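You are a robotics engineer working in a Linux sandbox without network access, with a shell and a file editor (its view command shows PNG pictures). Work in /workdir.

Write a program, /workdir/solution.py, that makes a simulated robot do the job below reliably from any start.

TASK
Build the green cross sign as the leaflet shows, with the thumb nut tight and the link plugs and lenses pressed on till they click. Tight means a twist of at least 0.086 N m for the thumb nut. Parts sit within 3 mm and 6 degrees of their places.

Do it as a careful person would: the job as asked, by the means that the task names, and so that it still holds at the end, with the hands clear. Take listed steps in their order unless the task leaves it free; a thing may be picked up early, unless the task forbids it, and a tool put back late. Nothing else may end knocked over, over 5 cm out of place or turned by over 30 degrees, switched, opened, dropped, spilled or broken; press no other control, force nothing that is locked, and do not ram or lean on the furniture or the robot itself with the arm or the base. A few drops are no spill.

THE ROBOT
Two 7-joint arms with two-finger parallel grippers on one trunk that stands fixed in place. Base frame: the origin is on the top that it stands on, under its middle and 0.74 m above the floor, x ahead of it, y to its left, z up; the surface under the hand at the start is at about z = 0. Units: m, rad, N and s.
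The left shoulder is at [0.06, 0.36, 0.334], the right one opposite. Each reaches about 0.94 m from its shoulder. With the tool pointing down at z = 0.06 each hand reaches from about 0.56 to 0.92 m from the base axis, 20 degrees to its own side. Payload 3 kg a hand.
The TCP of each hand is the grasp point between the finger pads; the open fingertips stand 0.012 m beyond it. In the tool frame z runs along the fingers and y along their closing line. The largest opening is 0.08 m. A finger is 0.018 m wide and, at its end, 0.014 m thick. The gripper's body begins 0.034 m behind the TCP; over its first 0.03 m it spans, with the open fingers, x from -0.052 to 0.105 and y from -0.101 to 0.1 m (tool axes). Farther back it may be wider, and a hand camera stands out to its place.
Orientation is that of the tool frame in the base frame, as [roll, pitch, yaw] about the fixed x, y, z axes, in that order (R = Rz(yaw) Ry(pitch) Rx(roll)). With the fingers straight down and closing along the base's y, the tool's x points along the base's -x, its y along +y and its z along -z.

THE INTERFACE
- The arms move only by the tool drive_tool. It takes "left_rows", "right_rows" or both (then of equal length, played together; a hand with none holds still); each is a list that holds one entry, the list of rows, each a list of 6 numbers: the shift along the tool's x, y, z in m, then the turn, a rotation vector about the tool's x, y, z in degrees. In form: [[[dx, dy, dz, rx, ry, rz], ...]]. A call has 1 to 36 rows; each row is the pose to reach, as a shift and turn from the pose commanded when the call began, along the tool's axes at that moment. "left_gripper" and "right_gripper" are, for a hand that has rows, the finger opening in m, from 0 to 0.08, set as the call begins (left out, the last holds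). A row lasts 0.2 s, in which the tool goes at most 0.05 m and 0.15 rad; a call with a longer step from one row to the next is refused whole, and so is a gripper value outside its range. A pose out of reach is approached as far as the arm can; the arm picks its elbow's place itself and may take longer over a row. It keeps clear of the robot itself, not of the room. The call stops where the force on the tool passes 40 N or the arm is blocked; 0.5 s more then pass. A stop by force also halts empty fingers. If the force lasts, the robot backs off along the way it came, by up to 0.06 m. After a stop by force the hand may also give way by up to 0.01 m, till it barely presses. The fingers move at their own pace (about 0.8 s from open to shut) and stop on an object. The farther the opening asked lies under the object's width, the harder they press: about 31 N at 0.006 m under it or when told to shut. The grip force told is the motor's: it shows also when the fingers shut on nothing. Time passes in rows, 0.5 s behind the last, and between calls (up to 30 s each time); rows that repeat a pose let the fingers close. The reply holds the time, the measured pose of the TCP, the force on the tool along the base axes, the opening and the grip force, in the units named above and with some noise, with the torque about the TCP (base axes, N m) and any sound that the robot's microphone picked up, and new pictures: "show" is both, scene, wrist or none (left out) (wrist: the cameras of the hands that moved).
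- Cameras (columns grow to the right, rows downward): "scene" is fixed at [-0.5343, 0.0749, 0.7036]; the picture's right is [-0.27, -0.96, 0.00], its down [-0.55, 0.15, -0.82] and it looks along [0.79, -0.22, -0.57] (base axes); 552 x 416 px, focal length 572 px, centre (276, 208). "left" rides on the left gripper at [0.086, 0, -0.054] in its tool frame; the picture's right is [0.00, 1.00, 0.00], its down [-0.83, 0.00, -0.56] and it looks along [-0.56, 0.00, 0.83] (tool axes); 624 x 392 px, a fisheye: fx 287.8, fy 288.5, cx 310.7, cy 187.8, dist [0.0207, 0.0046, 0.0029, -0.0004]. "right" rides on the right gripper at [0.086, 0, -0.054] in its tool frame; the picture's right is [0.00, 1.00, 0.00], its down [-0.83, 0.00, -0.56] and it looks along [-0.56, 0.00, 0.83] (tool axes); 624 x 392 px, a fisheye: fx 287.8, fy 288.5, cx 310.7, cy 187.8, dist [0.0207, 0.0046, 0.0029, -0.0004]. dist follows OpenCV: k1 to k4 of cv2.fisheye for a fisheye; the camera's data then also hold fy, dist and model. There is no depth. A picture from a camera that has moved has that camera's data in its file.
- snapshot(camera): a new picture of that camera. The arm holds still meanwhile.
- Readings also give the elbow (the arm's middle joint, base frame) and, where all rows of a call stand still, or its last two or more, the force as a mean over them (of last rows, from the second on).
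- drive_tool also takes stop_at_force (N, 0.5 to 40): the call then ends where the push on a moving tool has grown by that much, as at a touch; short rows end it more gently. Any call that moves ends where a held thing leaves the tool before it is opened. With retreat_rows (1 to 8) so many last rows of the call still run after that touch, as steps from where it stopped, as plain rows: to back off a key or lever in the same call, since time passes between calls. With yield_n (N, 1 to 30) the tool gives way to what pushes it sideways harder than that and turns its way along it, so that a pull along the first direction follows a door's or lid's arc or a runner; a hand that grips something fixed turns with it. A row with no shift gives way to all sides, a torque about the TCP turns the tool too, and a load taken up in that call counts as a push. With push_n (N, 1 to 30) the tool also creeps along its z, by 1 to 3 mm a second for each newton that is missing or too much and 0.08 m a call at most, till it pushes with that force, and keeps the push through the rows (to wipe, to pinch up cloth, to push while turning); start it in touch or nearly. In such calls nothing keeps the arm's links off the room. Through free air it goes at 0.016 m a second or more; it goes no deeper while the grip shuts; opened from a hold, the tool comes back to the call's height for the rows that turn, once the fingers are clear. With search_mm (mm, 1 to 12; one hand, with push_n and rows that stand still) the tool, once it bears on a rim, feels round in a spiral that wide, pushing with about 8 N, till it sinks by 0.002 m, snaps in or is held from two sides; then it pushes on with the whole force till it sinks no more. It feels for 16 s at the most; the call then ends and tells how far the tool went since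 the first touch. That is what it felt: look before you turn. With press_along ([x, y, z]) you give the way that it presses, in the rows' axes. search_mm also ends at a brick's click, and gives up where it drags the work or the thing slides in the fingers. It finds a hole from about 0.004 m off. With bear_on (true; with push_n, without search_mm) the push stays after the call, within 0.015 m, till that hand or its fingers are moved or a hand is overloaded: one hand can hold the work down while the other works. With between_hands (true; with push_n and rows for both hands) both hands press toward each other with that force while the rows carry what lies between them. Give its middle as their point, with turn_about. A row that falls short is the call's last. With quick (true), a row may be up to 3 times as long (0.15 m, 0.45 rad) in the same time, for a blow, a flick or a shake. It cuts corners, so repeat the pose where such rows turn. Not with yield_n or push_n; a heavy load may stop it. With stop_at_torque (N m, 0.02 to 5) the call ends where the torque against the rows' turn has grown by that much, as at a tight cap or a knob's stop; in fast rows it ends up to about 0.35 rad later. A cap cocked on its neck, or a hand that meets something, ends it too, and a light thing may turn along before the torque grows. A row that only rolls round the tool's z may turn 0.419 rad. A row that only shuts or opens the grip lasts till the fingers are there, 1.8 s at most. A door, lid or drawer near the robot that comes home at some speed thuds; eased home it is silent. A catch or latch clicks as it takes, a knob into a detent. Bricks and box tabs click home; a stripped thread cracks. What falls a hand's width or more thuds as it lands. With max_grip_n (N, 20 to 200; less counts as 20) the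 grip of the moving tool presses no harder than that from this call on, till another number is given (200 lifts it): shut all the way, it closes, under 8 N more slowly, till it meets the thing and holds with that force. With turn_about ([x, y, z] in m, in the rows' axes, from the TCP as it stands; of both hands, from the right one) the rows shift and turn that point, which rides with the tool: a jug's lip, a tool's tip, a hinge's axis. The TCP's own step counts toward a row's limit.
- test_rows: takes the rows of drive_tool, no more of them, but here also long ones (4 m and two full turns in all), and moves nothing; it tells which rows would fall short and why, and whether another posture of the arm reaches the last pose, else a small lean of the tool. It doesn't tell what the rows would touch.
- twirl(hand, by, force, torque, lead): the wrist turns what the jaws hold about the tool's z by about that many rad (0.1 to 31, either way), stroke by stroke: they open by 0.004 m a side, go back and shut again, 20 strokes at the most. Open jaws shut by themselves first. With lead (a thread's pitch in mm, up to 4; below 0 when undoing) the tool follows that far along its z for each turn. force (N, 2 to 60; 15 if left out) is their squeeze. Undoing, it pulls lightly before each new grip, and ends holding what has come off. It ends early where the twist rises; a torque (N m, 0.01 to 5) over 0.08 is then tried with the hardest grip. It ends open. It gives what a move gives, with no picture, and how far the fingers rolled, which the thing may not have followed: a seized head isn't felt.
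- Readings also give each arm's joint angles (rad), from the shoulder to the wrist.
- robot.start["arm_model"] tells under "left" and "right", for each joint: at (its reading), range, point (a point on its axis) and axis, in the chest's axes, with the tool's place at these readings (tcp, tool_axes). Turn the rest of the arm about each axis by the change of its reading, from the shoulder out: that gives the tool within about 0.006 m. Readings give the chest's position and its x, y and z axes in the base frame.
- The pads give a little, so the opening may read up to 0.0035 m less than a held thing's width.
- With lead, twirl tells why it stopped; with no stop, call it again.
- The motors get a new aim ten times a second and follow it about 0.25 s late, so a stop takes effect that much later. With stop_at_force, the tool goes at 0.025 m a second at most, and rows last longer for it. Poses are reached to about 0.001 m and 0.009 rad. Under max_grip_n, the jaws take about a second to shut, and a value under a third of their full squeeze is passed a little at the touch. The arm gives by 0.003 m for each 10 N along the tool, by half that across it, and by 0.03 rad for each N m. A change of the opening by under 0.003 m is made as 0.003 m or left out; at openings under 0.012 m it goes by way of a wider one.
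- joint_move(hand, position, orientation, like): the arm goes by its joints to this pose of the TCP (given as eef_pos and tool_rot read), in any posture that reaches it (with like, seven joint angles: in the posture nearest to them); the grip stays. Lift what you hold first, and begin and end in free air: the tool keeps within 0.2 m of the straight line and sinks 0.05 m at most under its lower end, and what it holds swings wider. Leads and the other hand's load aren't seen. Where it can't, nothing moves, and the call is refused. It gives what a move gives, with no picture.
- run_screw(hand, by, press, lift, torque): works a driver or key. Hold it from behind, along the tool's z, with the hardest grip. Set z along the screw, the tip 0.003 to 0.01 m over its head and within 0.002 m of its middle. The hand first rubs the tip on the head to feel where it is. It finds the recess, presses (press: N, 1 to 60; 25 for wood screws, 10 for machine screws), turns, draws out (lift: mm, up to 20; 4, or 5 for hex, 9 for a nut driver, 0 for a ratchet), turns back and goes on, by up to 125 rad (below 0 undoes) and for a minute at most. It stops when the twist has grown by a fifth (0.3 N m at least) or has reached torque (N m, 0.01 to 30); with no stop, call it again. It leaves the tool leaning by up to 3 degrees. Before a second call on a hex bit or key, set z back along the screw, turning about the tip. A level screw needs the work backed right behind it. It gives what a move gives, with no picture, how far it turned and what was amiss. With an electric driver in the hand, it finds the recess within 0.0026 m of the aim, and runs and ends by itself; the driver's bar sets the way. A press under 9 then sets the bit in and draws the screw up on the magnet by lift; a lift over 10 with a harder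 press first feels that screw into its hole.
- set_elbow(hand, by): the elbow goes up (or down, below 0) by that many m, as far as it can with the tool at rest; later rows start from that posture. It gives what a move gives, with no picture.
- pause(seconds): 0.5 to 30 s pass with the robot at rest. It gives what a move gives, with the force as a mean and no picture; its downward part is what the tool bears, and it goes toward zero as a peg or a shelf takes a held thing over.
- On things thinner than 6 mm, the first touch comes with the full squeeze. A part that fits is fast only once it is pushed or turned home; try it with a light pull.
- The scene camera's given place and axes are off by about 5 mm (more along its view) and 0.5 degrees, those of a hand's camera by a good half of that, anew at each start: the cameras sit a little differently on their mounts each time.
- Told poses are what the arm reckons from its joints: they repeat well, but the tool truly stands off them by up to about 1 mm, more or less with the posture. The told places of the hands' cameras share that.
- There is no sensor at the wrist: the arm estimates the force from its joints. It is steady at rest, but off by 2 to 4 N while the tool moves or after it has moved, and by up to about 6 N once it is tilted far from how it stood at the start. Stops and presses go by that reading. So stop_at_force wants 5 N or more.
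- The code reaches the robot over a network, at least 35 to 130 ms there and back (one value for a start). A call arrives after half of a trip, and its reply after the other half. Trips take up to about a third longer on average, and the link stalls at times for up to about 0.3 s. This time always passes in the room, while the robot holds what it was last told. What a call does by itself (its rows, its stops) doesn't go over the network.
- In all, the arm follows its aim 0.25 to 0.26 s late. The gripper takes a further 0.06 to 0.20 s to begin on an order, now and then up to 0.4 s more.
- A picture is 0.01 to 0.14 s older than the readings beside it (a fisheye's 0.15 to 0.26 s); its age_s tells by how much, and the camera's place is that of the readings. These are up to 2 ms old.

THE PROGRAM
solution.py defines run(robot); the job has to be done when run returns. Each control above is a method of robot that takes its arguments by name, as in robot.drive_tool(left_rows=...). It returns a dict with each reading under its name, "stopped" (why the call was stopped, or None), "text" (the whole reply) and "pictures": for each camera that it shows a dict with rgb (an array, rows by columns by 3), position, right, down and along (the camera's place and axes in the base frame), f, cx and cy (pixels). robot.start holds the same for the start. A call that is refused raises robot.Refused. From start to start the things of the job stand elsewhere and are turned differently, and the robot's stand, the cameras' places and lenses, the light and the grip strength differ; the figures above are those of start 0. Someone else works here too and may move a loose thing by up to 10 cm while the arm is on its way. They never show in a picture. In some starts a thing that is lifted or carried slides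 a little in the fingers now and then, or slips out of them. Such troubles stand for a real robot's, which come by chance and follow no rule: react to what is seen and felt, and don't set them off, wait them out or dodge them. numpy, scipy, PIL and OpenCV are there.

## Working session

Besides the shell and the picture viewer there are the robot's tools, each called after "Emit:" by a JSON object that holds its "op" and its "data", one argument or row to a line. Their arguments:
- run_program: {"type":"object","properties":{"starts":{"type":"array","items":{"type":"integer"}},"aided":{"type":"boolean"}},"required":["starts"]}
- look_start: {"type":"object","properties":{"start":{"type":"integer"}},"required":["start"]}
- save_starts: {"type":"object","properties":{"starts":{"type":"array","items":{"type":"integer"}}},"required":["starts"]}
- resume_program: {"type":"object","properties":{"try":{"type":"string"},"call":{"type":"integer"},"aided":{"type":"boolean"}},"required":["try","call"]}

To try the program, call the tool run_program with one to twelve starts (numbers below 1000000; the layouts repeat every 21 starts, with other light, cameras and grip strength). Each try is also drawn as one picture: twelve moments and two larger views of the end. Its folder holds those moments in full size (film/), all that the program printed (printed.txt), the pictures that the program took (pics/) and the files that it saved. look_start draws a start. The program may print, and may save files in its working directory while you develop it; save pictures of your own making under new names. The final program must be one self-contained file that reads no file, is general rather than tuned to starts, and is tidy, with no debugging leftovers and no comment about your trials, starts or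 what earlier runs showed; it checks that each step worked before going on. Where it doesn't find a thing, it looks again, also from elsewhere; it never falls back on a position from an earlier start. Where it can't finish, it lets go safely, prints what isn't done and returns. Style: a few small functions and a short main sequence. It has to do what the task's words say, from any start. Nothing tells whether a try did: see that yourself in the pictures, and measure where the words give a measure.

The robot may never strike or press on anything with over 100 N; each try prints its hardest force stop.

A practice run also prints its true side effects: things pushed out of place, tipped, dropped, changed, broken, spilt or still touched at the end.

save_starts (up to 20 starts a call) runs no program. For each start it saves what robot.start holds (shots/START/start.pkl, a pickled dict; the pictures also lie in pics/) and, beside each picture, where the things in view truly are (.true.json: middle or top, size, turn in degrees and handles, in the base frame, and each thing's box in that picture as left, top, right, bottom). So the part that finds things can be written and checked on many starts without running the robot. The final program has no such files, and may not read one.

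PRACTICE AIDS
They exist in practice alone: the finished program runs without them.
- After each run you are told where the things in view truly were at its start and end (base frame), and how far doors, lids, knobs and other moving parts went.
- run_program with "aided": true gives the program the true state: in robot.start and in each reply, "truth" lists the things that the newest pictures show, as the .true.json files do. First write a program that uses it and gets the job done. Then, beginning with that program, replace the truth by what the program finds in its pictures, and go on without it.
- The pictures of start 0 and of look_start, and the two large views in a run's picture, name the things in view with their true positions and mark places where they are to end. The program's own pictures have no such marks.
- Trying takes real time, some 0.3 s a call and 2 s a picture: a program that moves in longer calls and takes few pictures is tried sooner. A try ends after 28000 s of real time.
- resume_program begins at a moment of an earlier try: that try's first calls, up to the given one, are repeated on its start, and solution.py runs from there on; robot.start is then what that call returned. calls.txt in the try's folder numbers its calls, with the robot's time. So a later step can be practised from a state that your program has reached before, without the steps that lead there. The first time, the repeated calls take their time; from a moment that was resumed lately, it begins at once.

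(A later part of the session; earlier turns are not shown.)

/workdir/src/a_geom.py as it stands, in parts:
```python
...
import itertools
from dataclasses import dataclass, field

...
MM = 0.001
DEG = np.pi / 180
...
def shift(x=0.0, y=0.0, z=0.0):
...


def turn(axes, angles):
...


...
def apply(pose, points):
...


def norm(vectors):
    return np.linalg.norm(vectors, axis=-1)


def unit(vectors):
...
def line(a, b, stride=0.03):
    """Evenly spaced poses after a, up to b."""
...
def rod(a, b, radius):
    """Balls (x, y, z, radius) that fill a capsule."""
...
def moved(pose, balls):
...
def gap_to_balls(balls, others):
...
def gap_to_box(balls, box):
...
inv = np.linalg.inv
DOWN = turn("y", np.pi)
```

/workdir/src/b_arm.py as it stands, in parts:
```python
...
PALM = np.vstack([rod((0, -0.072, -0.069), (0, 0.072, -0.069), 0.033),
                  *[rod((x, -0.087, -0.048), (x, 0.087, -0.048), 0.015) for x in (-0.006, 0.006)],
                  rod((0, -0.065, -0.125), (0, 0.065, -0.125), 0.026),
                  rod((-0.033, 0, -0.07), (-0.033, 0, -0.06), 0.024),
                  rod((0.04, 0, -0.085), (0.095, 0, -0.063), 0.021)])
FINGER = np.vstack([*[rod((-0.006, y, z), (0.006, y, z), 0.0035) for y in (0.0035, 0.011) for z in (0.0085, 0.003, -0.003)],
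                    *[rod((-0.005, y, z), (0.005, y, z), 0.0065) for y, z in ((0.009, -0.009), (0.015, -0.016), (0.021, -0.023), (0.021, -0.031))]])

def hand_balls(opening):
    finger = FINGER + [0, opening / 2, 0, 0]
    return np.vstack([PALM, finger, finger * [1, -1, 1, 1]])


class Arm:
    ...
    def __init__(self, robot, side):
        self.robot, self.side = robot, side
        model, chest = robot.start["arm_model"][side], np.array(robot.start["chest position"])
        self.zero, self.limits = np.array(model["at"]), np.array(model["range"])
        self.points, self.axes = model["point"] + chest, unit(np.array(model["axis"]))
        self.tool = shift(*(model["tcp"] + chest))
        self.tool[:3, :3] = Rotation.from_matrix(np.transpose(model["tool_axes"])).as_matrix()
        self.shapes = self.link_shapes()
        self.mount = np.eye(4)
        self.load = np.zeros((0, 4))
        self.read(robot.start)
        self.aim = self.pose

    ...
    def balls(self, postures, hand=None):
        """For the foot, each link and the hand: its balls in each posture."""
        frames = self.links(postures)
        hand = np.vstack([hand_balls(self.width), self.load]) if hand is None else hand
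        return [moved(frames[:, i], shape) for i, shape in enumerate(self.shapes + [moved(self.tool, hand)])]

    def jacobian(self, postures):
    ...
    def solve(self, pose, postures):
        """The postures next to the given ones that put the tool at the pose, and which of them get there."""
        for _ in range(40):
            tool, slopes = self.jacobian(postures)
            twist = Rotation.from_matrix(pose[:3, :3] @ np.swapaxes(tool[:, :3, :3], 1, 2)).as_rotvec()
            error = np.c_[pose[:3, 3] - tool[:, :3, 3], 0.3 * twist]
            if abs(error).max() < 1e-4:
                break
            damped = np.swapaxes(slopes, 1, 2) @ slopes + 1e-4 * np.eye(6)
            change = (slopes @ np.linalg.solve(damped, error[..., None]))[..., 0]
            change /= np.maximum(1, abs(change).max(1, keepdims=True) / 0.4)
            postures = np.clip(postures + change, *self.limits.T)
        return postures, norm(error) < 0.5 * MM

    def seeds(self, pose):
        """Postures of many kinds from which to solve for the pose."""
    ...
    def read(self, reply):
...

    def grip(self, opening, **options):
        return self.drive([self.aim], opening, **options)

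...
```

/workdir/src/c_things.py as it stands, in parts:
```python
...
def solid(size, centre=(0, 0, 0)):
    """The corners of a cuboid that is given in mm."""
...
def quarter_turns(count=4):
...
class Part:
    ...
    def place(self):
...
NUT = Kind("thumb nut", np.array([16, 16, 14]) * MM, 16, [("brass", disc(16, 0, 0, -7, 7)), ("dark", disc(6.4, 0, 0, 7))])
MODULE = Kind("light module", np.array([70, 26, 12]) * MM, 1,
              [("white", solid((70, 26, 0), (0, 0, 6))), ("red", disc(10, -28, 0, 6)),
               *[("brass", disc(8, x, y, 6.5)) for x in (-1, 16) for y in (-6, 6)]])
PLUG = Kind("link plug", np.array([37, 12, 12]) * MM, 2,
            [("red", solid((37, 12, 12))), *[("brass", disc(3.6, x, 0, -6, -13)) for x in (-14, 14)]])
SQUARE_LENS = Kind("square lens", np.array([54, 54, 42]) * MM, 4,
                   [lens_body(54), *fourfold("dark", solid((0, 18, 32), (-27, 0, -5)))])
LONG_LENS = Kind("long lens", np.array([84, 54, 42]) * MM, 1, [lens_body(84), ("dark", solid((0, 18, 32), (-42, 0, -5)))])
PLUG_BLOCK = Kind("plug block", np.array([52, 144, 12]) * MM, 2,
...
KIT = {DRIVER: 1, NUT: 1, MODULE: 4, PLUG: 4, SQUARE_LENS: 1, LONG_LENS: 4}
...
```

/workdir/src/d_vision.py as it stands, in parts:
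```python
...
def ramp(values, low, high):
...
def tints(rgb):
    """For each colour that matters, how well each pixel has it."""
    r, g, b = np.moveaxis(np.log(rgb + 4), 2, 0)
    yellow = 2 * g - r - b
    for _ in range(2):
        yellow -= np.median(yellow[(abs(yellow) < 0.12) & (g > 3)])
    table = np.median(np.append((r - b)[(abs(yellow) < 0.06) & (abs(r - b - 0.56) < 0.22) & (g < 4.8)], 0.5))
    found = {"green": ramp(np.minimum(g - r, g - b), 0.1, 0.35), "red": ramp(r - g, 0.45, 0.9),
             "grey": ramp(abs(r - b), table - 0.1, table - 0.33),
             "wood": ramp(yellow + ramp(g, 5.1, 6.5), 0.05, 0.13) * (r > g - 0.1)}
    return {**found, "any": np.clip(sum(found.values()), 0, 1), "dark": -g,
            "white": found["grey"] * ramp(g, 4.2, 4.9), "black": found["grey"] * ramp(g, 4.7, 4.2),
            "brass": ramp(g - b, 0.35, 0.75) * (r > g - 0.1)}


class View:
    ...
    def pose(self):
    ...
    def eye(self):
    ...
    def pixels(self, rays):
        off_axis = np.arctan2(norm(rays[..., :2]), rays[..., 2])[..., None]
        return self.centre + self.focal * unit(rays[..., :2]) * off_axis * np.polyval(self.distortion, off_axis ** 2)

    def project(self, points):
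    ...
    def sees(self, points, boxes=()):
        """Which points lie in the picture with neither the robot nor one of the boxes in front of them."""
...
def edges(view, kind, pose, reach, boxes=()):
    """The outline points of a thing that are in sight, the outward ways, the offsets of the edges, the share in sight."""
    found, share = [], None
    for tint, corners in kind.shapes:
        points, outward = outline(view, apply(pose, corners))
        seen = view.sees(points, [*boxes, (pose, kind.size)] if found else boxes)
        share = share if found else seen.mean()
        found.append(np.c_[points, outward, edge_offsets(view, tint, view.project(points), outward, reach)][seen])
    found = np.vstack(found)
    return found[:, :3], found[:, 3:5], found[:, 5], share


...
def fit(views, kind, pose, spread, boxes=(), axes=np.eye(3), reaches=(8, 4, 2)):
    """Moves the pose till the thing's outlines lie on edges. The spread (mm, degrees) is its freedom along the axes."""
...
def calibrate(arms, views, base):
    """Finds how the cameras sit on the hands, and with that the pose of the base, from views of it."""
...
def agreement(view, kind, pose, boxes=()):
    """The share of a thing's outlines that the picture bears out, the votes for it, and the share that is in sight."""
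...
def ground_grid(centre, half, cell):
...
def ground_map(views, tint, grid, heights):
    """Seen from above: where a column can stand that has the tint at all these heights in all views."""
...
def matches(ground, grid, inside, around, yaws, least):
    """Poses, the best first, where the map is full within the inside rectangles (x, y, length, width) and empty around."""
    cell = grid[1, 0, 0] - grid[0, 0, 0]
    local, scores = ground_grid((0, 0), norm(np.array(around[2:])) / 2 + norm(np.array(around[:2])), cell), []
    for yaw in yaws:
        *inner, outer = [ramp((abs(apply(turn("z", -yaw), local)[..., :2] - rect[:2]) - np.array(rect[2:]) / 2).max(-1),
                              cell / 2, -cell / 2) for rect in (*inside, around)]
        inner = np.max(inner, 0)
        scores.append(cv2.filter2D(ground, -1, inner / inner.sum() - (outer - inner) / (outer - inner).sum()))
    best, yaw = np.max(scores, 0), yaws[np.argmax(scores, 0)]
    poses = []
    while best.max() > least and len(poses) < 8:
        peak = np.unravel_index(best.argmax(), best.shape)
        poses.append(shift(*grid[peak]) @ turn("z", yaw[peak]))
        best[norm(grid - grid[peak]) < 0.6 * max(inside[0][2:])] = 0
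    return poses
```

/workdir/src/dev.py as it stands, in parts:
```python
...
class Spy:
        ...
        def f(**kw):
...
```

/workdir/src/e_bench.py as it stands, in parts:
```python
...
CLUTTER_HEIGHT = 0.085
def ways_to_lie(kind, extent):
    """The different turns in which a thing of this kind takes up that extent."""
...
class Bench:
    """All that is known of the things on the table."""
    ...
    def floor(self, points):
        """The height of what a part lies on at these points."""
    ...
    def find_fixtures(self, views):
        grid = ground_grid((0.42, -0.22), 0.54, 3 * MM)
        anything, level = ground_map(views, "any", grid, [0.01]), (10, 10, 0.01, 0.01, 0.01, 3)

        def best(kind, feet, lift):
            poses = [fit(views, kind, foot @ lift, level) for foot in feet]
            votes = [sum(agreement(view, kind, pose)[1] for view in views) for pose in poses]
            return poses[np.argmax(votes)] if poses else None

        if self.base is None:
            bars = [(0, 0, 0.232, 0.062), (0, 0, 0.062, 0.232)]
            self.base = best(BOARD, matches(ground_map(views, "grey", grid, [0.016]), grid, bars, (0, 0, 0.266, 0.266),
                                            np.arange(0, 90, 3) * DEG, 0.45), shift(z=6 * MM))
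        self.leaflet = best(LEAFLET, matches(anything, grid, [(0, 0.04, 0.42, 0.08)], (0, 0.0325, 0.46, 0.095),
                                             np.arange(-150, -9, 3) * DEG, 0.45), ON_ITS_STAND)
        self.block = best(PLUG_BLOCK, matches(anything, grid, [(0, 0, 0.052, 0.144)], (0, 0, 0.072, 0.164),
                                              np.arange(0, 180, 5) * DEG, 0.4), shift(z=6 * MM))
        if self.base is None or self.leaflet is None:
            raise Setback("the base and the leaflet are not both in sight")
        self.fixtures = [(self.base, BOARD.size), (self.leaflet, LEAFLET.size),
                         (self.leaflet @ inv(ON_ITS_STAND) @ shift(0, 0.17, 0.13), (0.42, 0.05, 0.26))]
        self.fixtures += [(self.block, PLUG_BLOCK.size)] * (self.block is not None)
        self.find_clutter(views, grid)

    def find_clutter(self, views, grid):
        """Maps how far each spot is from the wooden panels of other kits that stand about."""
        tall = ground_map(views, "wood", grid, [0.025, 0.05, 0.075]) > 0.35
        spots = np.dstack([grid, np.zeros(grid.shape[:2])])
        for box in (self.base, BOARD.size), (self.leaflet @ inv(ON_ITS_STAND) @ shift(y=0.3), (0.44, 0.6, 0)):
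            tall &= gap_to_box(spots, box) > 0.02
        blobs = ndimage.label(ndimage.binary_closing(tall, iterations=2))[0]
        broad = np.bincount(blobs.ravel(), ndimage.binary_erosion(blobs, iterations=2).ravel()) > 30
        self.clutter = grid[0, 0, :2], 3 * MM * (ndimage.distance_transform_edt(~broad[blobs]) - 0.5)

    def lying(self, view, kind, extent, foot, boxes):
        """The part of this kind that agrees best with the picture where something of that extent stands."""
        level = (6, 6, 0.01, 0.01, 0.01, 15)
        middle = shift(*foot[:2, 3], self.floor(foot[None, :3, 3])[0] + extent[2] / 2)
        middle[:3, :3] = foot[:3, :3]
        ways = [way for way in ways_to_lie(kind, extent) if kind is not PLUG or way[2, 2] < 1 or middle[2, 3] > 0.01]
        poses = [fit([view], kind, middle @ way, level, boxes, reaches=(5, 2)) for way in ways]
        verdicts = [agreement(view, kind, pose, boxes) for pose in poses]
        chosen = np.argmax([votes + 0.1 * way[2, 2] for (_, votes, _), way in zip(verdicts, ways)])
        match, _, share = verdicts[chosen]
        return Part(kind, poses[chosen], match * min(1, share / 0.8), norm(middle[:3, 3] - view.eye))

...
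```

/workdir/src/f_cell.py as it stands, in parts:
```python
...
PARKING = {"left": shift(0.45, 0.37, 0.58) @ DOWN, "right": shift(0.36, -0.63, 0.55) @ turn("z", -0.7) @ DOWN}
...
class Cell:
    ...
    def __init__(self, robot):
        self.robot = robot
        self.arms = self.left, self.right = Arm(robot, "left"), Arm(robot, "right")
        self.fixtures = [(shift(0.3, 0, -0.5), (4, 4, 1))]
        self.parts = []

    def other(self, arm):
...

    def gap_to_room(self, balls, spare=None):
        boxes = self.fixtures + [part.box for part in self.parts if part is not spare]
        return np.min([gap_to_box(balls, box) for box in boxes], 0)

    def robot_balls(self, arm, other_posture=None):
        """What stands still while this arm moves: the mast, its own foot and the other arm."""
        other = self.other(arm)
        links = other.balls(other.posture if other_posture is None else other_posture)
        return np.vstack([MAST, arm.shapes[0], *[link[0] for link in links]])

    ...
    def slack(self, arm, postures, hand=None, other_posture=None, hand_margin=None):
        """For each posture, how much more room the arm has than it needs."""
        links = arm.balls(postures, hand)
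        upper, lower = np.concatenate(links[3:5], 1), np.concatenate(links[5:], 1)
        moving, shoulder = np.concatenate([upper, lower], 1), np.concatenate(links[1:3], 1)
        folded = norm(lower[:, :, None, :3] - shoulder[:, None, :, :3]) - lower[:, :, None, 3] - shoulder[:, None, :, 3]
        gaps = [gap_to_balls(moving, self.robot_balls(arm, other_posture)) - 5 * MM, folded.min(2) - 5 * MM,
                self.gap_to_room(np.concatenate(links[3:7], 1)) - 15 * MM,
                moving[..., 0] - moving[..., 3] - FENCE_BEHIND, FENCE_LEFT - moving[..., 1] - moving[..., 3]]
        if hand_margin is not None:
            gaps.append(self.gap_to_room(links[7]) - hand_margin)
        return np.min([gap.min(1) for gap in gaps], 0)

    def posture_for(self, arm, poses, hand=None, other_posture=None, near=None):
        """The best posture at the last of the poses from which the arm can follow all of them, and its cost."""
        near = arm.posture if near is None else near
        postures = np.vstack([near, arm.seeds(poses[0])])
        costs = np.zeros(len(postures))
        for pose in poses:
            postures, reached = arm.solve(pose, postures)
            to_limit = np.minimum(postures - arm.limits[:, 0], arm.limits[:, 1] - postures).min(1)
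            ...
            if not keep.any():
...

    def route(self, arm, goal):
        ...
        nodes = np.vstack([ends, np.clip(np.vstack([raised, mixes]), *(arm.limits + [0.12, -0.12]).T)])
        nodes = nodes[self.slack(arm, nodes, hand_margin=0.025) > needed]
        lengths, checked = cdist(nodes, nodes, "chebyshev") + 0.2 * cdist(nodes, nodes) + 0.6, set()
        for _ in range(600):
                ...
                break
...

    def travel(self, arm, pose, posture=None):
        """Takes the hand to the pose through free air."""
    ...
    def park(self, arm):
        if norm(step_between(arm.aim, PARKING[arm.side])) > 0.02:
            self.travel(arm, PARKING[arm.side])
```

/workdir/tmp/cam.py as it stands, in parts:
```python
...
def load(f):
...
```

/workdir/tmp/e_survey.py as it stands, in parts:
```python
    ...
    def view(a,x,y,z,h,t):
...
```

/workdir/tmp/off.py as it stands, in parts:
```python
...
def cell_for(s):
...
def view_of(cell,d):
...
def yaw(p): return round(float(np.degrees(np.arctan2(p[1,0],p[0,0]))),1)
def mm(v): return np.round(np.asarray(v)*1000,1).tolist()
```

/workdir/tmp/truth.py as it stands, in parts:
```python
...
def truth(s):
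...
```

View /workdir/tmp/a.png

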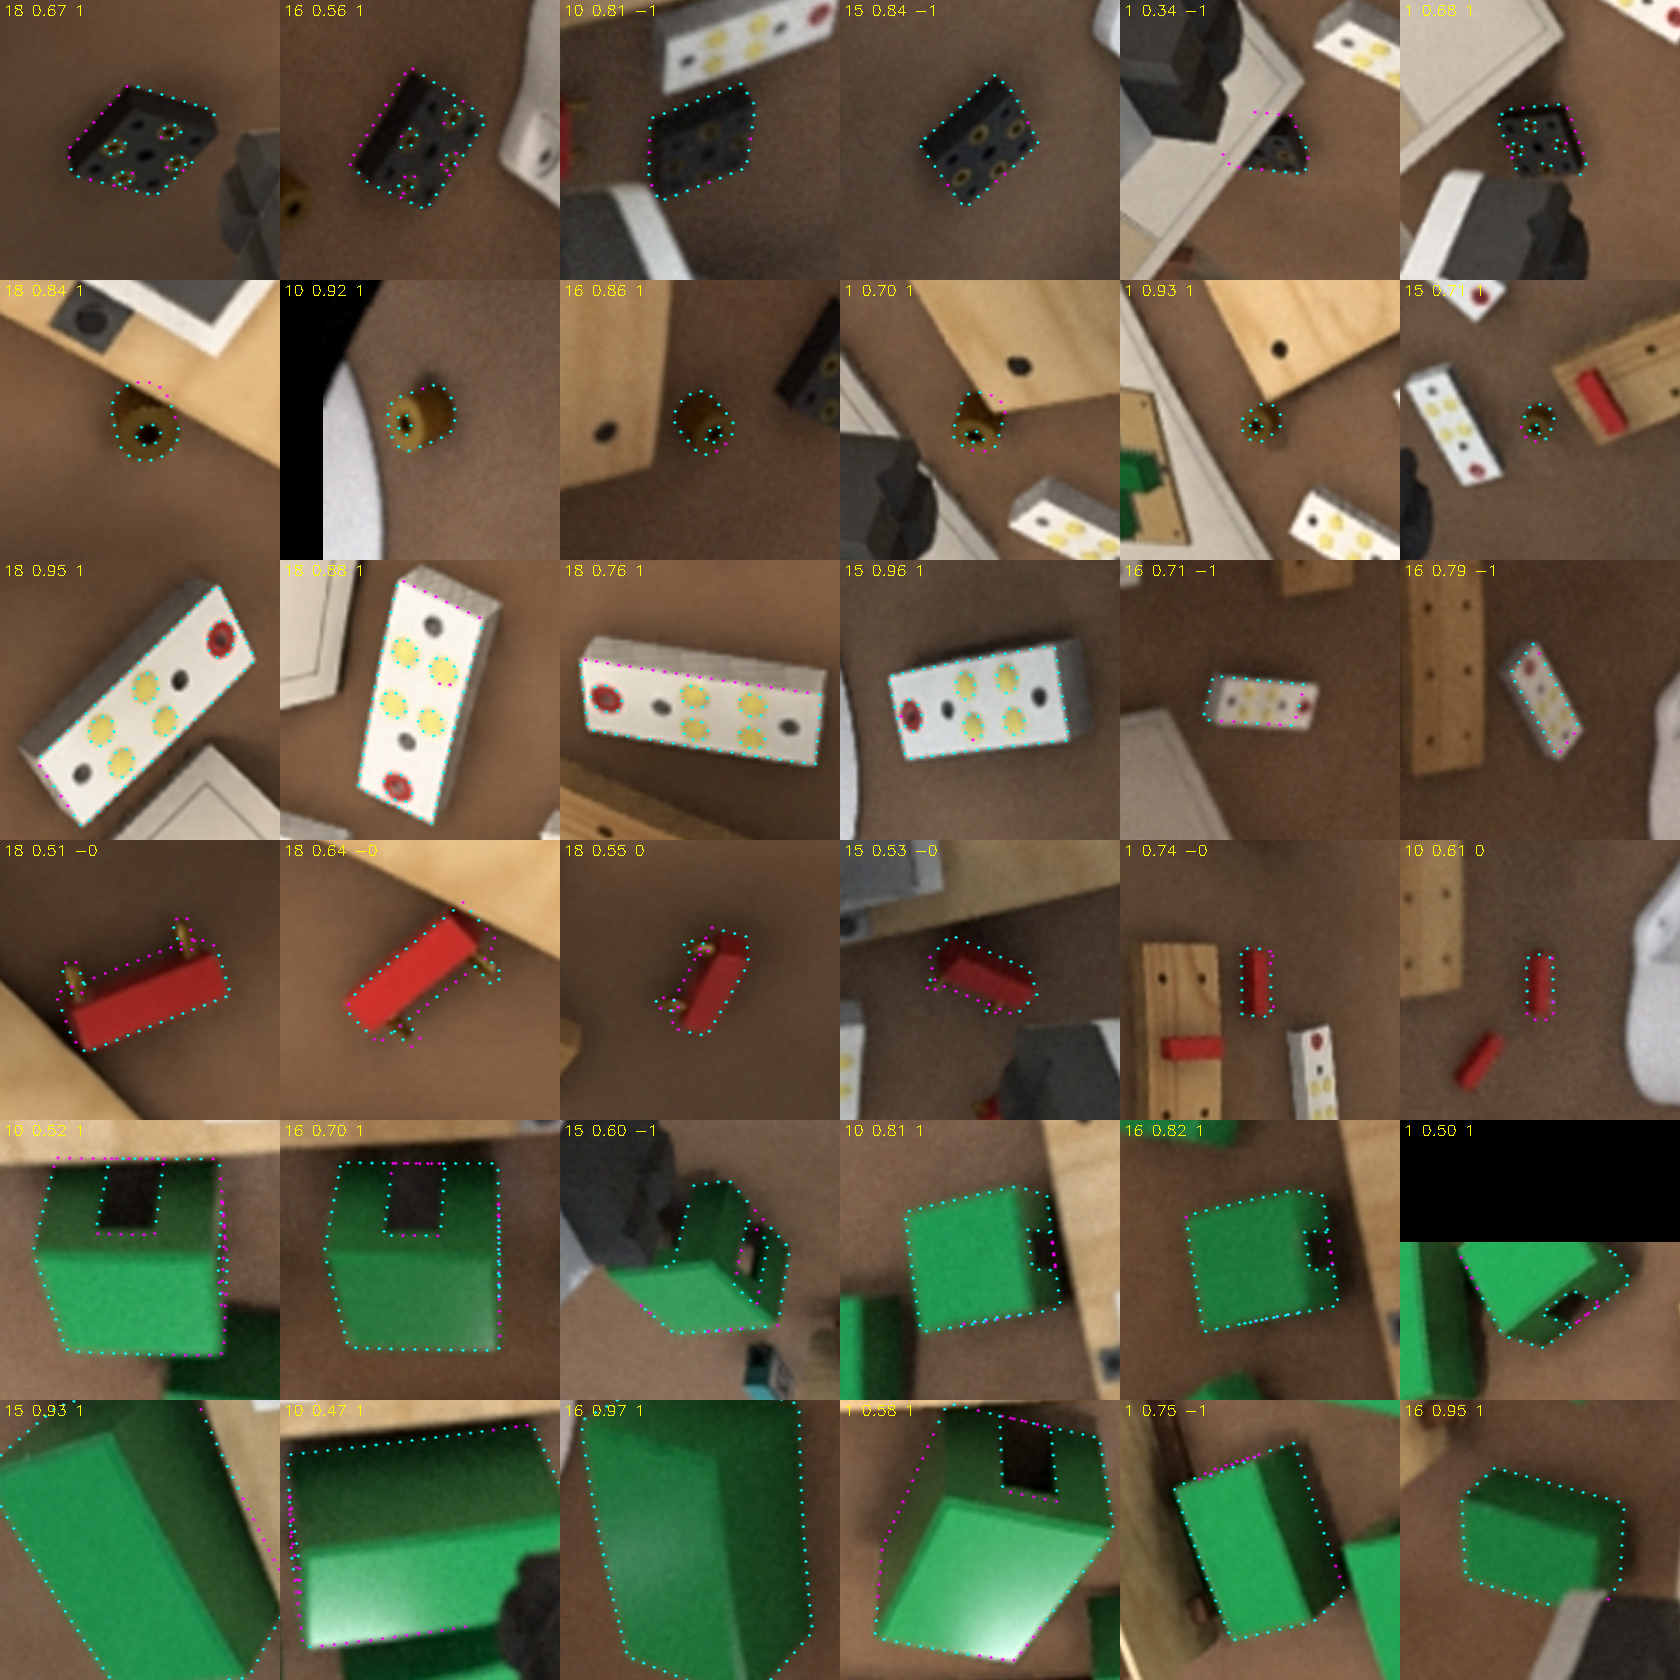

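```bash
cd /workdir && python3 - <<'E'
p='src/d_vision.py'; s=open(p).read()
s=s.replace('''"brass": ramp(g - b, 0.35, 0.75) * (r > g - 0.1)}''','''"brass": ramp(g - b, 0.3, 0.75) * (r > g - 0.1), "gap": 1 - found["green"] * ramp(g, 2.4, 3.4)}''')
s=s.replace('''        poses.append(shift(*grid[peak]) @ turn("z", yaw[peak]))''','''        poses.append((shift(*grid[peak]) @ turn("z", yaw[peak]), best[peak]))''')
s=s.replace('"""Poses, the best first, where','"""Poses with their scores where')
s=s.replace('''        seen = view.sees(points, [*boxes, (pose, kind.size)] if found else boxes)
''','''        seen = view.sees(points, [*boxes, (pose, kind.size)] if found else boxes)
        seen &= min(cv2.minAreaRect(view.project(points).astype(np.float32))[1]) > 2
''')
s=s.replace('''        off_axis = np.arctan2(norm(rays[..., :2]), rays[..., 2])[..., None]
        return self.centre + self.focal * unit(rays[..., :2]) * off_axis * np.polyval(self.distortion, off_axis ** 2)''','''        aside = np.hypot(rays[..., 0], rays[..., 1]) + 1e-12
        angle = np.arctan2(aside, rays[..., 2])
        return self.centre + self.focal * rays[..., :2] * (angle * np.polyval(self.distortion, angle ** 2) / aside)[..., None]''')
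open(p,'w').write(s)
p='src/c_things.py'; s=open(p).read()
s=s.replace('"dark", solid((0, 18, 32), (-27, 0, -5))','"gap", solid((0, 18, 31), (-27, 0, -5.5))').replace('"dark", solid((0, 18, 32), (-42, 0, -5))','"gap", solid((0, 18, 31), (-42, 0, -5.5))')
open(p,'w').write(s)
p='src/a_geom.py'; s=open(p).read()
s=s.replace("return np.linalg.norm(vectors, axis=-1)",'return np.sqrt(np.einsum("...i,...i", vectors, vectors))')
open(p,'w').write(s)
p='src/e_bench.py'; s=open(p).read()
s=s.replace("for foot in feet]\n            votes","for foot, _ in feet]\n            votes")
s=s.replace('''        self.fixtures += [(self.block''','''        self.fixtures += [(self.base @ quarter @ shift(z=z), size) for quarter in quarter_turns()[:2] for z, size in
                          ((0.009, (0.232, 0.062, 0.012)), (0.015, (0.2, 0.005, 0.018)), (0.022, (0.006, 0.006, 0.032)))]
        self.fixtures += [(self.block''')
s=s[:s.index('    def lying(')]+'''    def gaps(self, balls):
        """How far each ball is from the table and from all that stands on it."""
        flat = balls.reshape(-1, 4)
        middle = flat[:, :3].mean(0)
        bound = np.array([[*middle, (norm(flat[:, :3] - middle) + flat[:, 3]).max()]])
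        gaps = [flat[:, 2] - flat[:, 3]] + [gap_to_box(flat, box) for box in self.boxes()
                                           if norm(box[0][:3, 3] - middle) < bound[0, 3] + max(box[1]) + 0.03]
        if self.clutter:
            corner, distances = self.clutter
            aside = ndimage.map_coordinates(distances, (flat[:, :2] - corner).T / (3 * MM), order=1, mode="nearest")
            gaps.append(np.hypot(aside, np.maximum(flat[:, 2] - CLUTTER_HEIGHT, 0)) - flat[:, 3])
        return np.min(gaps, 0).reshape(balls.shape[:-1])

    def loose(self, kind):
        return [part for part in self.parts if part.kind is kind and not part.fitted]

    def wanted(self, kind):
        return KIT[kind] - sum(part.kind is kind and part.fitted for part in self.parts)

    def lying(self, view, kind, extent, foot):
        """The part of this kind that agrees best with the picture where something of that extent stands."""
        middle = foot @ shift(z=extent[2] / 2)
        boxes = self.fixtures + [part.boxes[0] for part in self.parts if part.fitted]
        ways = [way for way in ways_to_lie(kind, extent)
                if (way[2, 2] < 1 or foot[2, 3] > 0.01 if kind is PLUG else way[2, 2] == 1)]
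        poses = [fit([view], kind, middle @ way, (6, 6, 0.01, 0.01, 0.01, 15), boxes, reaches=(5, 2)) for way in ways]
        verdicts = [agreement(view, kind, pose, boxes) for pose in poses]
        chosen = np.argmax([votes + 2 * way[2, 2] for (_, votes, _), way in zip(verdicts, ways)])
        match, _, share = verdicts[chosen]
        return Part(kind, poses[chosen], match * min(1, share / 0.7), norm(middle[:3, 3] - view.eye))

    def spot(self, view, kind, extent):
        """The parts of this kind that the view shows lying with that extent."""
        height, found = view.eye[2], []
        grid = ground_grid(view.eye + 0.8 * height * view.pose[:3, 2], height, max(1.8 * MM, min(extent[:2]) / 14))
        grid[..., 2] = self.floor(grid)
        ground = ground_map([view], kind.shapes[0][0], grid, [extent[2], 0.2 * extent[2]][:1 + (kind is not MODULE)])
        ground = ndimage.grey_closing(ground, 1 if kind.shapes[0][0] == "green" else 5)
        yaws = np.arange(0, 90 if extent[0] == extent[1] else 180, 6) * DEG
        for foot, score in matches(ground, grid, [(0, 0, *extent[:2])], (0, 0, *extent[:2] + 0.012), yaws, 0.25):
            if view.sees(foot[None, :3, 3] + [0, 0, extent[2]], self.fixtures)[0]:
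                found.append(self.lying(view, kind, extent, foot))
                found[-1].match = np.sqrt(found[-1].match * score)
        return found

    def notice(self, view):
        """Brings the list of loose parts up to date with a picture."""
        found = [part for kind in KIT if self.wanted(kind) for part in self.spot(view, kind, kind.size) if part.match > 0.5]
        for old in self.parts:
            again = [new for new in found if new.kind is old.kind and norm(new.place - old.place) < 8 * MM]
            if again and again[0].seen_from / again[0].match < 1.2 * old.seen_from / max(old.match, 0.1):
                old.match = 0
            elif again:
                again[0].match = 0
            elif norm(old.place - view.eye) < 1.2 * old.seen_from:
                match, _, share = agreement(view, old.kind, old.pose, self.boxes(old))
                old.match *= share < 0.7 or match > 0.3
        candidates, self.parts = sorted(self.parts + found, key=lambda part: -part.fitted - part.match), []
        for part in candidates:
            core = np.array([[*part.place, 0.3 * min(part.kind.size)]])
            if part.fitted or part.match and all(gap_to_box(core, other.boxes[0]) > 0 for other in self.parts):
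                self.parts.append(part)
'''
open(p,'w').write(s)
E
cat > tmp/t.py <<'E'
from off import *
rows=[]
for s in (1,2,10,12,15,16,18):
    c=cell_for(s); V=[view_of(c,d) for d in load(f'runs/011_start{s}/pics.pkl')]; S=V[:5]+V[7:]
    t=time.time(); b=Bench(); b.find_fixtures(S); b.base=calibrate(c.arms,V[:7],b.base); b.find_fixtures(V[:5])
    T=[x for x in {(x['name'],tuple(x['centre'])):x for v in V for x in v.d['truth']}.values() if x['name'] in [k.name for k in KIT]]
    t=time.time()
    for v in V: b.notice(v)
    out=[];bad=[]
    for p in b.parts:
        k=p.kind; cen=(p.pose@shift(z=-.0035*(k is PLUG)))[:3,3]
        x=min([x for x in T if x['name']==k.name],key=lambda x:norm(x['centre']-cen))
        e=norm(x['centre']-cen); per=360/k.symmetry; ey=(yaw(p.pose)-x['yaw']+per/2)%per-per/2
        if e<.01: x['ok']=1; out.append(f"{k.name[:4]} {p.match:.2f} {e*1000:.0f}mm {ey*(k is not NUT):.0f}")
        else: bad.append(f"{k.name[:4]} {p.match:.2f} {mm(p.place[:2])}")
    print(s,round((time.time()-t)/8,1),'; '.join(out),'\n   BAD',bad,'\n   missed',[(x['name'],x['centre']) for x in T if 'ok' not in x])
    if s!=18:
        n=np.array([-1,1,0])/2**.5; u=np.array([1,1,0])/2**.5
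        print('   panel',mm(b.gaps(np.array([[*([.61,-.418,.08]+n*.0255+u*a),0] for a in(-.1,-.05,0,.05,.1)]))))
    pickle.dump(b.clutter,open(f'tmp/clutter{s}.pkl','wb'))
E
python3 tmp/t.py
```

```text
1 1.5 long 0.84 1mm -180; ligh 0.83 1mm -1; ligh 0.80 2mm -1; ligh 0.80 1mm -1; link 0.79 1mm -3; link 0.78 1mm 1; link 0.78 1mm -3; link 0.77 1mm -0; long 0.73 1mm 179; long 0.70 1mm -0; squa 0.69 0mm -1; driv 0.65 2mm -0; thum 0.63 1mm 0; long 0.52 2mm 1; ligh 0.51 1mm 0 
   BAD [] 
   missed []
   panel [17.0, 14.9, 14.9, 9.9, 12.8]
2 1.7 ligh 0.84 1mm 1; ligh 0.82 2mm 0; long 0.82 2mm -180; long 0.81 2mm -180; squa 0.81 1mm 0; link 0.80 0mm 2; ligh 0.78 1mm 0; link 0.77 4mm 0; link 0.75 3mm 2; thum 0.75 1mm 0; link 0.73 1mm 2; ligh 0.73 2mm -0; long 0.71 2mm -0; long 0.70 1mm 180; driv 0.69 2mm 0 
   BAD [] 
   missed []
   panel [15.1, 13.5, 14.9, 12.9, 11.8]
10 1.5 long 0.82 1mm -180; long 0.77 0mm 179; ligh 0.76 1mm -1; link 0.74 2mm -2; link 0.73 1mm 2; long 0.73 1mm 180; ligh 0.69 0mm 0; driv 0.67 1mm -0; link 0.66 1mm -1; long 0.64 1mm -0; link 0.59 1mm 4; ligh 0.57 3mm -1; squa 0.56 2mm -1; ligh 0.53 0mm 0; thum 0.50 1mm 0 
   BAD [] 
   missed []
   panel [17.6, 12.8, 12.8, 12.8, 12.8]
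12 1.5 ligh 0.85 0mm 0; long 0.84 0mm -180; ligh 0.82 1mm 0; ligh 0.82 4mm -0; long 0.77 1mm -0; link 0.76 2mm 2; long 0.76 0mm -1; long 0.75 0mm 180; thum 0.75 4mm -0; link 0.74 7mm 2; link 0.72 1mm 2; link 0.69 1mm 1; squa 0.69 0mm -0; driv 0.65 1mm 0; ligh 0.56 1mm -0 
   BAD ['ligh 0.53 [-122.8, -815.1]'] 
   missed []
   panel [14.9, 10.7, 12.8, 10.6, 12.8]
15 1.7 long 0.82 1mm -0; long 0.81 0mm 179; ligh 0.80 3mm -0; long 0.79 1mm 0; long 0.79 1mm 180; ligh 0.77 3mm 0; ligh 0.77 1mm -0; link 0.75 1mm -4; ligh 0.73 1mm -0; link 0.70 4mm -2; link 0.69 1mm -5; squa 0.68 1mm -0; driv 0.65 2mm 0; link 0.62 1mm 2; thum 0.58 3mm -0 
   BAD [] 
   missed []
   panel [15.1, 12.8, 16.9, 15.3, 31.4]
16 1.7 long 0.83 1mm 180; ligh 0.83 5mm -0; link 0.81 0mm -1; long 0.80 0mm -179; ligh 0.80 0mm 0; long 0.78 1mm 0; long 0.77 1mm -0; ligh 0.76 1mm 1; link 0.76 0mm -4; link 0.75 9mm -5; thum 0.75 1mm 0; driv 0.68 2mm -0; link 0.66 1mm 1; squa 0.65 1mm -1; ligh 0.61 1mm -179 
   BAD ['thum 0.50 [41.4, -1000.1]'] 
   missed []
   panel [10.9, 10.4, 8.6, 2.3, 14.9]
18 1.5 ligh 0.85 0mm 0; squa 0.83 1mm 1; ligh 0.78 1mm 0; long 0.77 1mm -1; long 0.77 1mm 0; long 0.73 0mm -0; long 0.72 1mm -180; thum 0.72 1mm -0; link 0.70 6mm -1; link 0.68 1mm 5; link 0.66 1mm 1; driv 0.64 2mm -2; ligh 0.54 8mm 0 
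   BAD ['link 0.65 [404.6, -126.4]'] 
   missed [('light module', [0.52, 0.022, 0.006]), ('link plug', [0.396, -0.117, 0.006])]
```

```bash
cd /workdir && python3 - <<'E'
p='src/b_arm.py'; s=open(p).read()
s=s.replace('''def hand_balls(opening):
    finger = FINGER + [0, opening / 2, 0, 0]
    return np.vstack([PALM, finger, finger * [1, -1, 1, 1]])
''','''def hand_balls(opening, kind=None, grip=None):
    """The hand, and with a kind also the part that it holds; the grip is that part's pose in the tool frame."""
    finger = FINGER + [0, opening / 2, 0, 0]
    balls = [PALM, finger, finger * [1, -1, 1, 1]]
    if kind:
        x, y, _ = kind.size / 2 - (radius := kind.size[2] / 2) * 0.8
        balls += [moved(grip, rod((-x, side, 0), (x, side, 0), radius)) for side in (-y, y)]
    return np.vstack(balls)
''')
s=s.replace('''        self.mount = np.eye(4)
        self.load = np.zeros((0, 4))
''','''        self.mount, self.part, self.grip = np.eye(4), None, None
''')
s=s.replace('''        hand = np.vstack([hand_balls(self.width), self.load]) if hand is None else hand
''','''        hand = hand_balls(self.width, self.part and self.part.kind, self.grip) if hand is None else hand
''')
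s=s.replace("def grip(self, opening, **options):","def set_fingers(self, opening, **options):")
s=s.replace('''        for _ in range(40):
            tool, slopes''','''        for attempt in range(25):
            tool, slopes''').replace("if abs(error).max() < 1e-4:","if abs(error).max() < 1e-4 or attempt > 12 and (norm(error) < 1e-4).sum() > 5:")
open(p,'w').write(s)
p='src/e_bench.py'; s=open(p).read()
s=s.replace("ndimage.distance_transform_edt(~broad[blobs]) - 0.5)","ndimage.distance_transform_edt(~ndimage.binary_erosion(broad[blobs])))").replace("3 * MM * (ndimage.distance_transform_edt(~ndimage.binary_erosion(broad[blobs])))","3 * MM * ndimage.distance_transform_edt(~ndimage.binary_erosion(broad[blobs]))")
s=s.replace("if part.match > 0.5]","if part.match > 0.44]")
open(p,'w').write(s)
p='src/f_cell.py'; s=open(p).read()
s=s.replace('''        self.fixtures = [(shift(0.3, 0, -0.5), (4, 4, 1))]
        self.parts = []
''','''        self.bench = Bench()
        self.rests = {arm: arm.solve(PARKING[arm.side], arm.seeds(PARKING[arm.side])[22:23])[0][0] for arm in self.arms}
''')
a=s.index("    def gap_to_room"); b=s.index("    def robot_balls"); s=s[:a]+s[b:]
s=s.replace("self.gap_to_room(","self.bench.gaps(")
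s=s.replace('''        """The best posture at the last of the poses from''','''        """The best posture at the first of the poses from''')
s=s.replace('''        costs = np.zeros(len(postures))
        for pose in poses:
''','''        costs = np.zeros(len(postures))
        for pose in poses[::-1]:
''').replace("arm.seeds(poses[0])])","arm.seeds(poses[-1])])")
s=s.replace("self.travel(arm, PARKING[arm.side])","self.travel(arm, PARKING[arm.side], self.rests[arm])")
s=s.replace('''        nodes = nodes[self.slack(arm, nodes, hand_margin=0.025) > needed]
''','''        places = arm.jacobian(nodes)[0][:, :3, 3]
        over_known = (places[:, 2] > 0.35) | (cdist(places[:, :2], places[:2, :2]).min(1) < 0.15)
        nodes = nodes[over_known & (self.slack(arm, nodes, hand_margin=0.025) > needed)]
''')
open(p,'w').write(s)
E
cat > src/g_plan.py <<'E'


# ---------------------------------------------------------------- choosing how a part gets to its seat

@dataclass
class Reach:
    """The way of an arm to a tool pose: by its joints to the first pose of the path, then along the path."""
    arm: Arm
    path: list
    posture: np.ndarray
    opening: float
    cost: float


def cheapest(options):
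    return min(filter(None, options), key=lambda option: option.cost, default=None)


def held_width(kind, grip):
    return kind.size[0] if kind is NUT and abs(grip[1, 2]) < 0.7 else kind.size[abs(grip[1, :3]).argmax()]


def grasps(kind, pose):
    """Ways to take a part from above, the plainest first: cost, tool pose and opening."""
    ways = quarter_turns(16) if kind is NUT and pose[2, 2] > 0.8 else [w for w in CUBE_TURNS if (pose @ w)[2, 2] > 0.8]
    depth, found = (11 if kind is SQUARE_LENS else 18) * MM, []
    for way, tilt, roll in itertools.product(ways, (0, 20, -20, 40), (0, 14, -14, 25, -25)):
        length, width, height = kind.size if len(ways) > 4 else abs(way[:3, :3].T) @ kind.size
        hand = turn("yx", [tilt * DEG, roll * DEG]) @ DOWN
        tips = apply(hand, solid((18, width / MM, 0), (0, 0, 12)))[:, 2].reshape(2, 2).min(0)
        z = max(1.5 * MM - height / 2 - tips.min(), height / 2 - (10 * MM if roll else depth) - tips.max())
        if width > 0.072 or height / 2 - z - tips.max() < 5 * MM:
            continue
        ends = [] if length < 0.03 else [length / 2 - 0.012, 0.012 - length / 2]
        for along, (spare, risk) in itertools.product([0] + ends, ((14 * MM, 0), (6 * MM, 1))):
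            cost = abs(tilt) / 20 + abs(roll) / 5 + 40 * abs(along) + risk
            tool = pose @ way @ shift(along - 4 * MM * hand[0, 2], -4 * MM * hand[1, 2], z) @ hand
            found.append((cost, tool, min(width + spare + abs(roll) * 0.3 * MM, 0.08)))
    return sorted(found, key=lambda grasp: grasp[0])


class Planner:
    """Plans for one part. A grip is the pose of the part in the frame of the tool that holds it."""

    def __init__(self, cell, part, seats):
        self.cell, self.bench, self.part, self.kind, self.seats = cell, cell.bench, part, part.kind, seats
        self.known = {}

    def recall(self, work, *facts):
        key = (work.__name__, *[(np.round(f, 4) + 0).tobytes() if isinstance(f, np.ndarray) else f for f in facts])
        if key not in self.known:
            self.known[key] = work(*facts)
        return self.known[key]

    def reach(self, arm, tool, opening, place):
        """The way to a tool pose at which the part lies at that place, or None."""
        raised = shift(z=(abs(place[2, :3]) @ self.kind.size) + 0.014) @ tool
        path, hand = [raised @ shift(z=-0.03), raised, tool], hand_balls(opening)
        swept = moved(np.array([path[0], *line(raised, tool, 0.01), raised]), hand)
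        gaps = np.min([self.bench.gaps(swept, self.part), *[gap_to_box(swept, box) for box in Part(self.kind, place).boxes]], 0)
        palm_gap = gaps[:, :len(PALM)].min()
        if gaps.min() < 0.5 * MM or palm_gap < 3 * MM:
            return None
        posture, cost = self.cell.posture_for(arm, path[::2], hand, self.cell.rests[self.cell.other(arm)])
        tight = max(0, 1 - palm_gap / 0.012) + max(0, 1 - gaps[[0, -1]].min() / 0.012)
        return None if posture is None else Reach(arm, path, posture, opening, cost + 2 * tight)

    def fitting(self, arm, grip, lean=8 * DEG):
        """The way to a free seat with the part held like this, or None."""
        if -grip[2, 2] < np.cos(lean):
            return None
        places = [seat @ same for seat in self.seats for same in quarter_turns(min(self.kind.symmetry, 4))]
        opening = held_width(self.kind, grip) + 6 * MM
        return cheapest(self.recall(self.reach, arm, place @ inv(grip), opening, place) for place in places)

    def passing(self, giver, grip):
        """The ways of both arms to hand the part over so that the other hand can fit it, or None."""
        taker, options = self.cell.other(giver), []
        if grip[2, 2] < -0.5 or abs(grip[1, 0]) < 0.9:
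            return None
        giving = hand_balls(min(held_width(self.kind, grip) + 8 * MM, 0.08))
        for tool in [tool for cost, tool, _ in grasps(self.kind, np.eye(4)) if cost == 0 and abs(tool[1, 1]) > 0.9]:
            opening, beside = self.kind.size[1] + 0.012, grip @ tool
            if gap_to_balls(moved(beside, hand_balls(opening)), giving).min() < 4 * MM \
                    or not (onward := self.recall(self.fitting, taker, inv(tool))):
                continue
            for pose in self.meetings(giver, beside):
                posture, cost = self.cell.posture_for(giver, [pose, pose @ shift(z=-0.06)], giving, self.cell.rests[taker])
                path = [pose @ beside @ shift(z=-0.05), pose @ beside]
                if posture is None or self.bench.gaps(moved(np.array([pose, *path]), giving)).min() < 0.03:
                    continue
                other, more = self.cell.posture_for(taker, path, hand_balls(opening), posture)
                if other is not None:
                    options.append(Pass(Reach(giver, [pose], posture, 0, cost), Reach(taker, path, other, opening, more),
                                        cost + more + onward.cost))
        return cheapest(options)

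    def meetings(self, giver, beside):
        """Poses of the giving hand at which both hands point down toward each other, each from its own side."""
        across, up = unit(np.array([0, 0, 1]) - beside[:3, 2]), -unit(np.array([0.001, 0, 1]) + beside[:3, 2])
        corner = min(self.stages(), key=lambda stage: norm(stage[:2, 3] - (0.35, 0)))
        for heading, pitch in itertools.product((0, 25, 50), (-20, 0, 20)):
            frame = turn("xz", [pitch * DEG, heading * DEG])
            way = frame[:3, 1] * (1 if giver is self.cell.right else -1)
            pose = shift(*corner[:2, 3], 0.12)
            pose[:3, :3] = Rotation.align_vectors([way, frame[:3, 2]], [across, up])[0].as_matrix()
            yield pose

    def stages(self):
        """The free corners of the board, where a part can be put down to be taken anew."""
        return [self.bench.base @ quarter @ shift(0.083, 0.083, BOARD.size[2] / 2) for quarter in quarter_turns()]

    def finishing(self, arm, grip):
        return self.recall(self.fitting, arm, grip) or self.recall(self.passing, arm, grip)

    def staging(self, arm, grip):
        """The way to put the part down where it can be taken for fitting, or None."""
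        lying = max(CUBE_TURNS, key=lambda way: way[2, :3] @ self.part.pose[2, :3])
        lying = shift(z=abs(lying[2, :3]) @ self.kind.size / 2) @ lying
        opening = min(held_width(self.kind, grip) + 0.008 + 0.03 * abs((lying @ inv(grip))[2, 1]), 0.08)
        places = [stage @ eighth @ lying for stage in self.stages() for eighth in quarter_turns(8)]
        ways = [(self.recall(self.reach, arm, place @ inv(grip), opening, place), place) for place in places]
        options = []
        for way, place in sorted([pair for pair in ways if pair[0]], key=lambda pair: pair[0].cost):
            if options and cheapest(options).cost < way.cost + 1 + len(options) / 2:
                break
            if onward := self.recall(self.picking, place, self.finishing):
                options.append(replace(way, cost=way.cost + onward.cost))
        return cheapest(options)

    def picking(self, place, then):
        """The way to take the part from that place such that the next step is possible, or None."""
        options = []
        for cost, tool, opening in grasps(self.kind, place):
            if options and cheapest(options).cost < cost + 1 + len(options) / 4 and cost > 0:
                break
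            grip = inv(tool) @ place
            if then == self.finishing and abs(tool[2, 1]) > 0.1:
                continue
            for arm in self.cell.arms:
                if (way := self.recall(self.reach, arm, tool, opening, place)) and (onward := self.recall(then, arm, grip)):
                    options.append(replace(way, cost=cost + way.cost + onward.cost / 2))
        return cheapest(options)

    def first_step(self):
        direct = self.picking(self.part.pose, self.finishing)
        return direct or self.picking(self.part.pose, self.staging)


@dataclass
class Pass:
    giver: Reach
    taker: Reach
    cost: float
E
sed -i 's/from dataclasses import dataclass, field/from dataclasses import dataclass, replace/' src/a_geom.py
python3 - <<'E'
p='/workdir/src/e_bench.py'; s=open(p).read()
s=s.replace("def gaps(self, balls):","def gaps(self, balls, but=None):").replace("for box in self.boxes()\n","for box in self.boxes(but)\n")
open(p,'w').write(s)
E
cat > tmp/lay.py <<'E'
from off import *
from truth import truth
import os
def layout(s):
    T={(x['name'],tuple(x['centre'])):x for x in truth(s)}
    if os.path.exists(f'runs/011_start{s}'):
        T={(x['name'],tuple(x['centre'])):x for d in load(f'runs/011_start{s}/pics.pkl') for x in d['truth']}
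    c=cell_for(s); b=c.bench; N={k.name:k for k in KIT}
    b.base=shift(.358,-.1725,.006)@turn('z',45*DEG); M=np.eye(4)
    if s==18: nb=shift(.3307,-.2752,.006); M=nb@inv(b.base); b.base=nb
    leaf=M@shift(.551,.021)@turn('z',-45*DEG); b.block=M@shift(.174,.082,.006)@turn('z',-45*DEG)
    for x in T.values():
        P=shift(*x['centre'])@turn('z',x['yaw']*DEG)
        if x['name']=='sign leaflet': leaf=shift(z=-x['centre'][2])@P
        if x['name']=='plug block': b.block=P
        if x['name'] in N:
            k=N[x['name']]
            if k is PLUG: P=P@turn('x',x['tilt']*DEG)@shift(z=.0035); P[2,3]=.006 if x['tilt'] else .018
            b.parts.append(Part(k,P))
    b.leaflet=leaf@shift(y=-.0965)@ON_ITS_STAND
    b.fixtures=[(b.base,BOARD.size),(b.leaflet,LEAFLET.size),(b.leaflet@inv(ON_ITS_STAND)@shift(0,.17,.13),(.42,.05,.26)),(b.block,PLUG_BLOCK.size)]+[(b.base@q@shift(z=z),size) for q in quarter_turns()[:2] for z,size in ((0.009, (0.232, 0.062, 0.012)), (0.015, (0.2, 0.005, 0.018)), (0.022, (0.006, 0.006, 0.032)))]
    g=ground_grid((.42,-.22),.54,.003); d=gap_to_box(np.dstack([g,g[...,0]*0]),(M@shift(.61,-.418)@turn('z',45*DEG)@shift(y=-.04+.009),(.235,.08,.1)))
    b.clutter=g[0,0,:2],np.maximum(d,0)
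    for a in c.arms: a.posture=c.rests[a]; a.pose=a.aim=PARKING[a.side]
    return c
SEATS={DRIVER:(0,27.2),NUT:(0,40.2),MODULE:(70.5,27.2),PLUG:(28.5,39.2),SQUARE_LENS:(0,37.3),LONG_LENS:(70.2,37.3)}
def trial(s):
    c=layout(s); b=c.bench; out=[]; t0=time.time()
    for k,n in KIT.items():
        seats=[b.base@q@shift(SEATS[k][0]*MM,0,(SEATS[k][1]-6)*MM) for q in quarter_turns()[:n]]
        while seats:
            L=b.loose(k)
            if not L: b.parts+=[Part(k,x,fitted=True) for x in seats]; break
            for p in L:
                t=time.time(); P=Planner(c,p,seats); r=P.first_step()
                if r: break
            if not r: out.append(f'**FAIL {k.name} {mm(p.place[:2])} {yaw(p.pose)}**'); pose=seats[0]
            else:
                g=inv(r.path[-1])@p.pose; f=P.finishing(r.arm,g); how='' if isinstance(f,Reach) else 'p' if f else 'S'
                out.append(f'{k.name[:3]}:{r.arm.side[0].upper()}{how}{r.cost:.0f}'+(f'({time.time()-t:.0f}s)' if time.time()-t>8 else ''))
                pose=f.path[-1]@g if how=='' else seats[0]
            i=np.argmin([norm(x[:3,3]-pose[:3,3]) for x in seats]); p.pose=seats.pop(i); p.fitted=True
    return f'{s} {time.time()-t0:.0f}s '+' '.join(out)
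if __name__=='__main__':
    from multiprocessing import Pool
    for r in Pool(2).imap(trial,[int(a) for a in sys.argv[1:]] or range(20)): print(r,flush=True)
E
OMP_NUM_THREADS=1 timeout 570 python3 tmp/lay.py
```

```text
0 492s **FAIL driver block [141.0, -142.0] 80.0** thu:L2 lig:LS3(8s) lig:R1 lig:L1 lig:R1 lin:LS3(69s) lin:Rp4 lin:RS3(54s) lin:LS3(80s) squ:LS3(13s) lon:R2 lon:RS5 lon:R1 lon:RS3
1 265s **FAIL driver block [325.0, 191.0] 29.0** thu:L1 lig:L1 lig:L1 lig:R1 lig:R1 lin:RS3(46s) lin:R2 lin:Lp5 **FAIL link plug [86.6, -40.3] 48.0** squ:R3 lon:R2 lon:R2 lon:R1 lon:RS9
```

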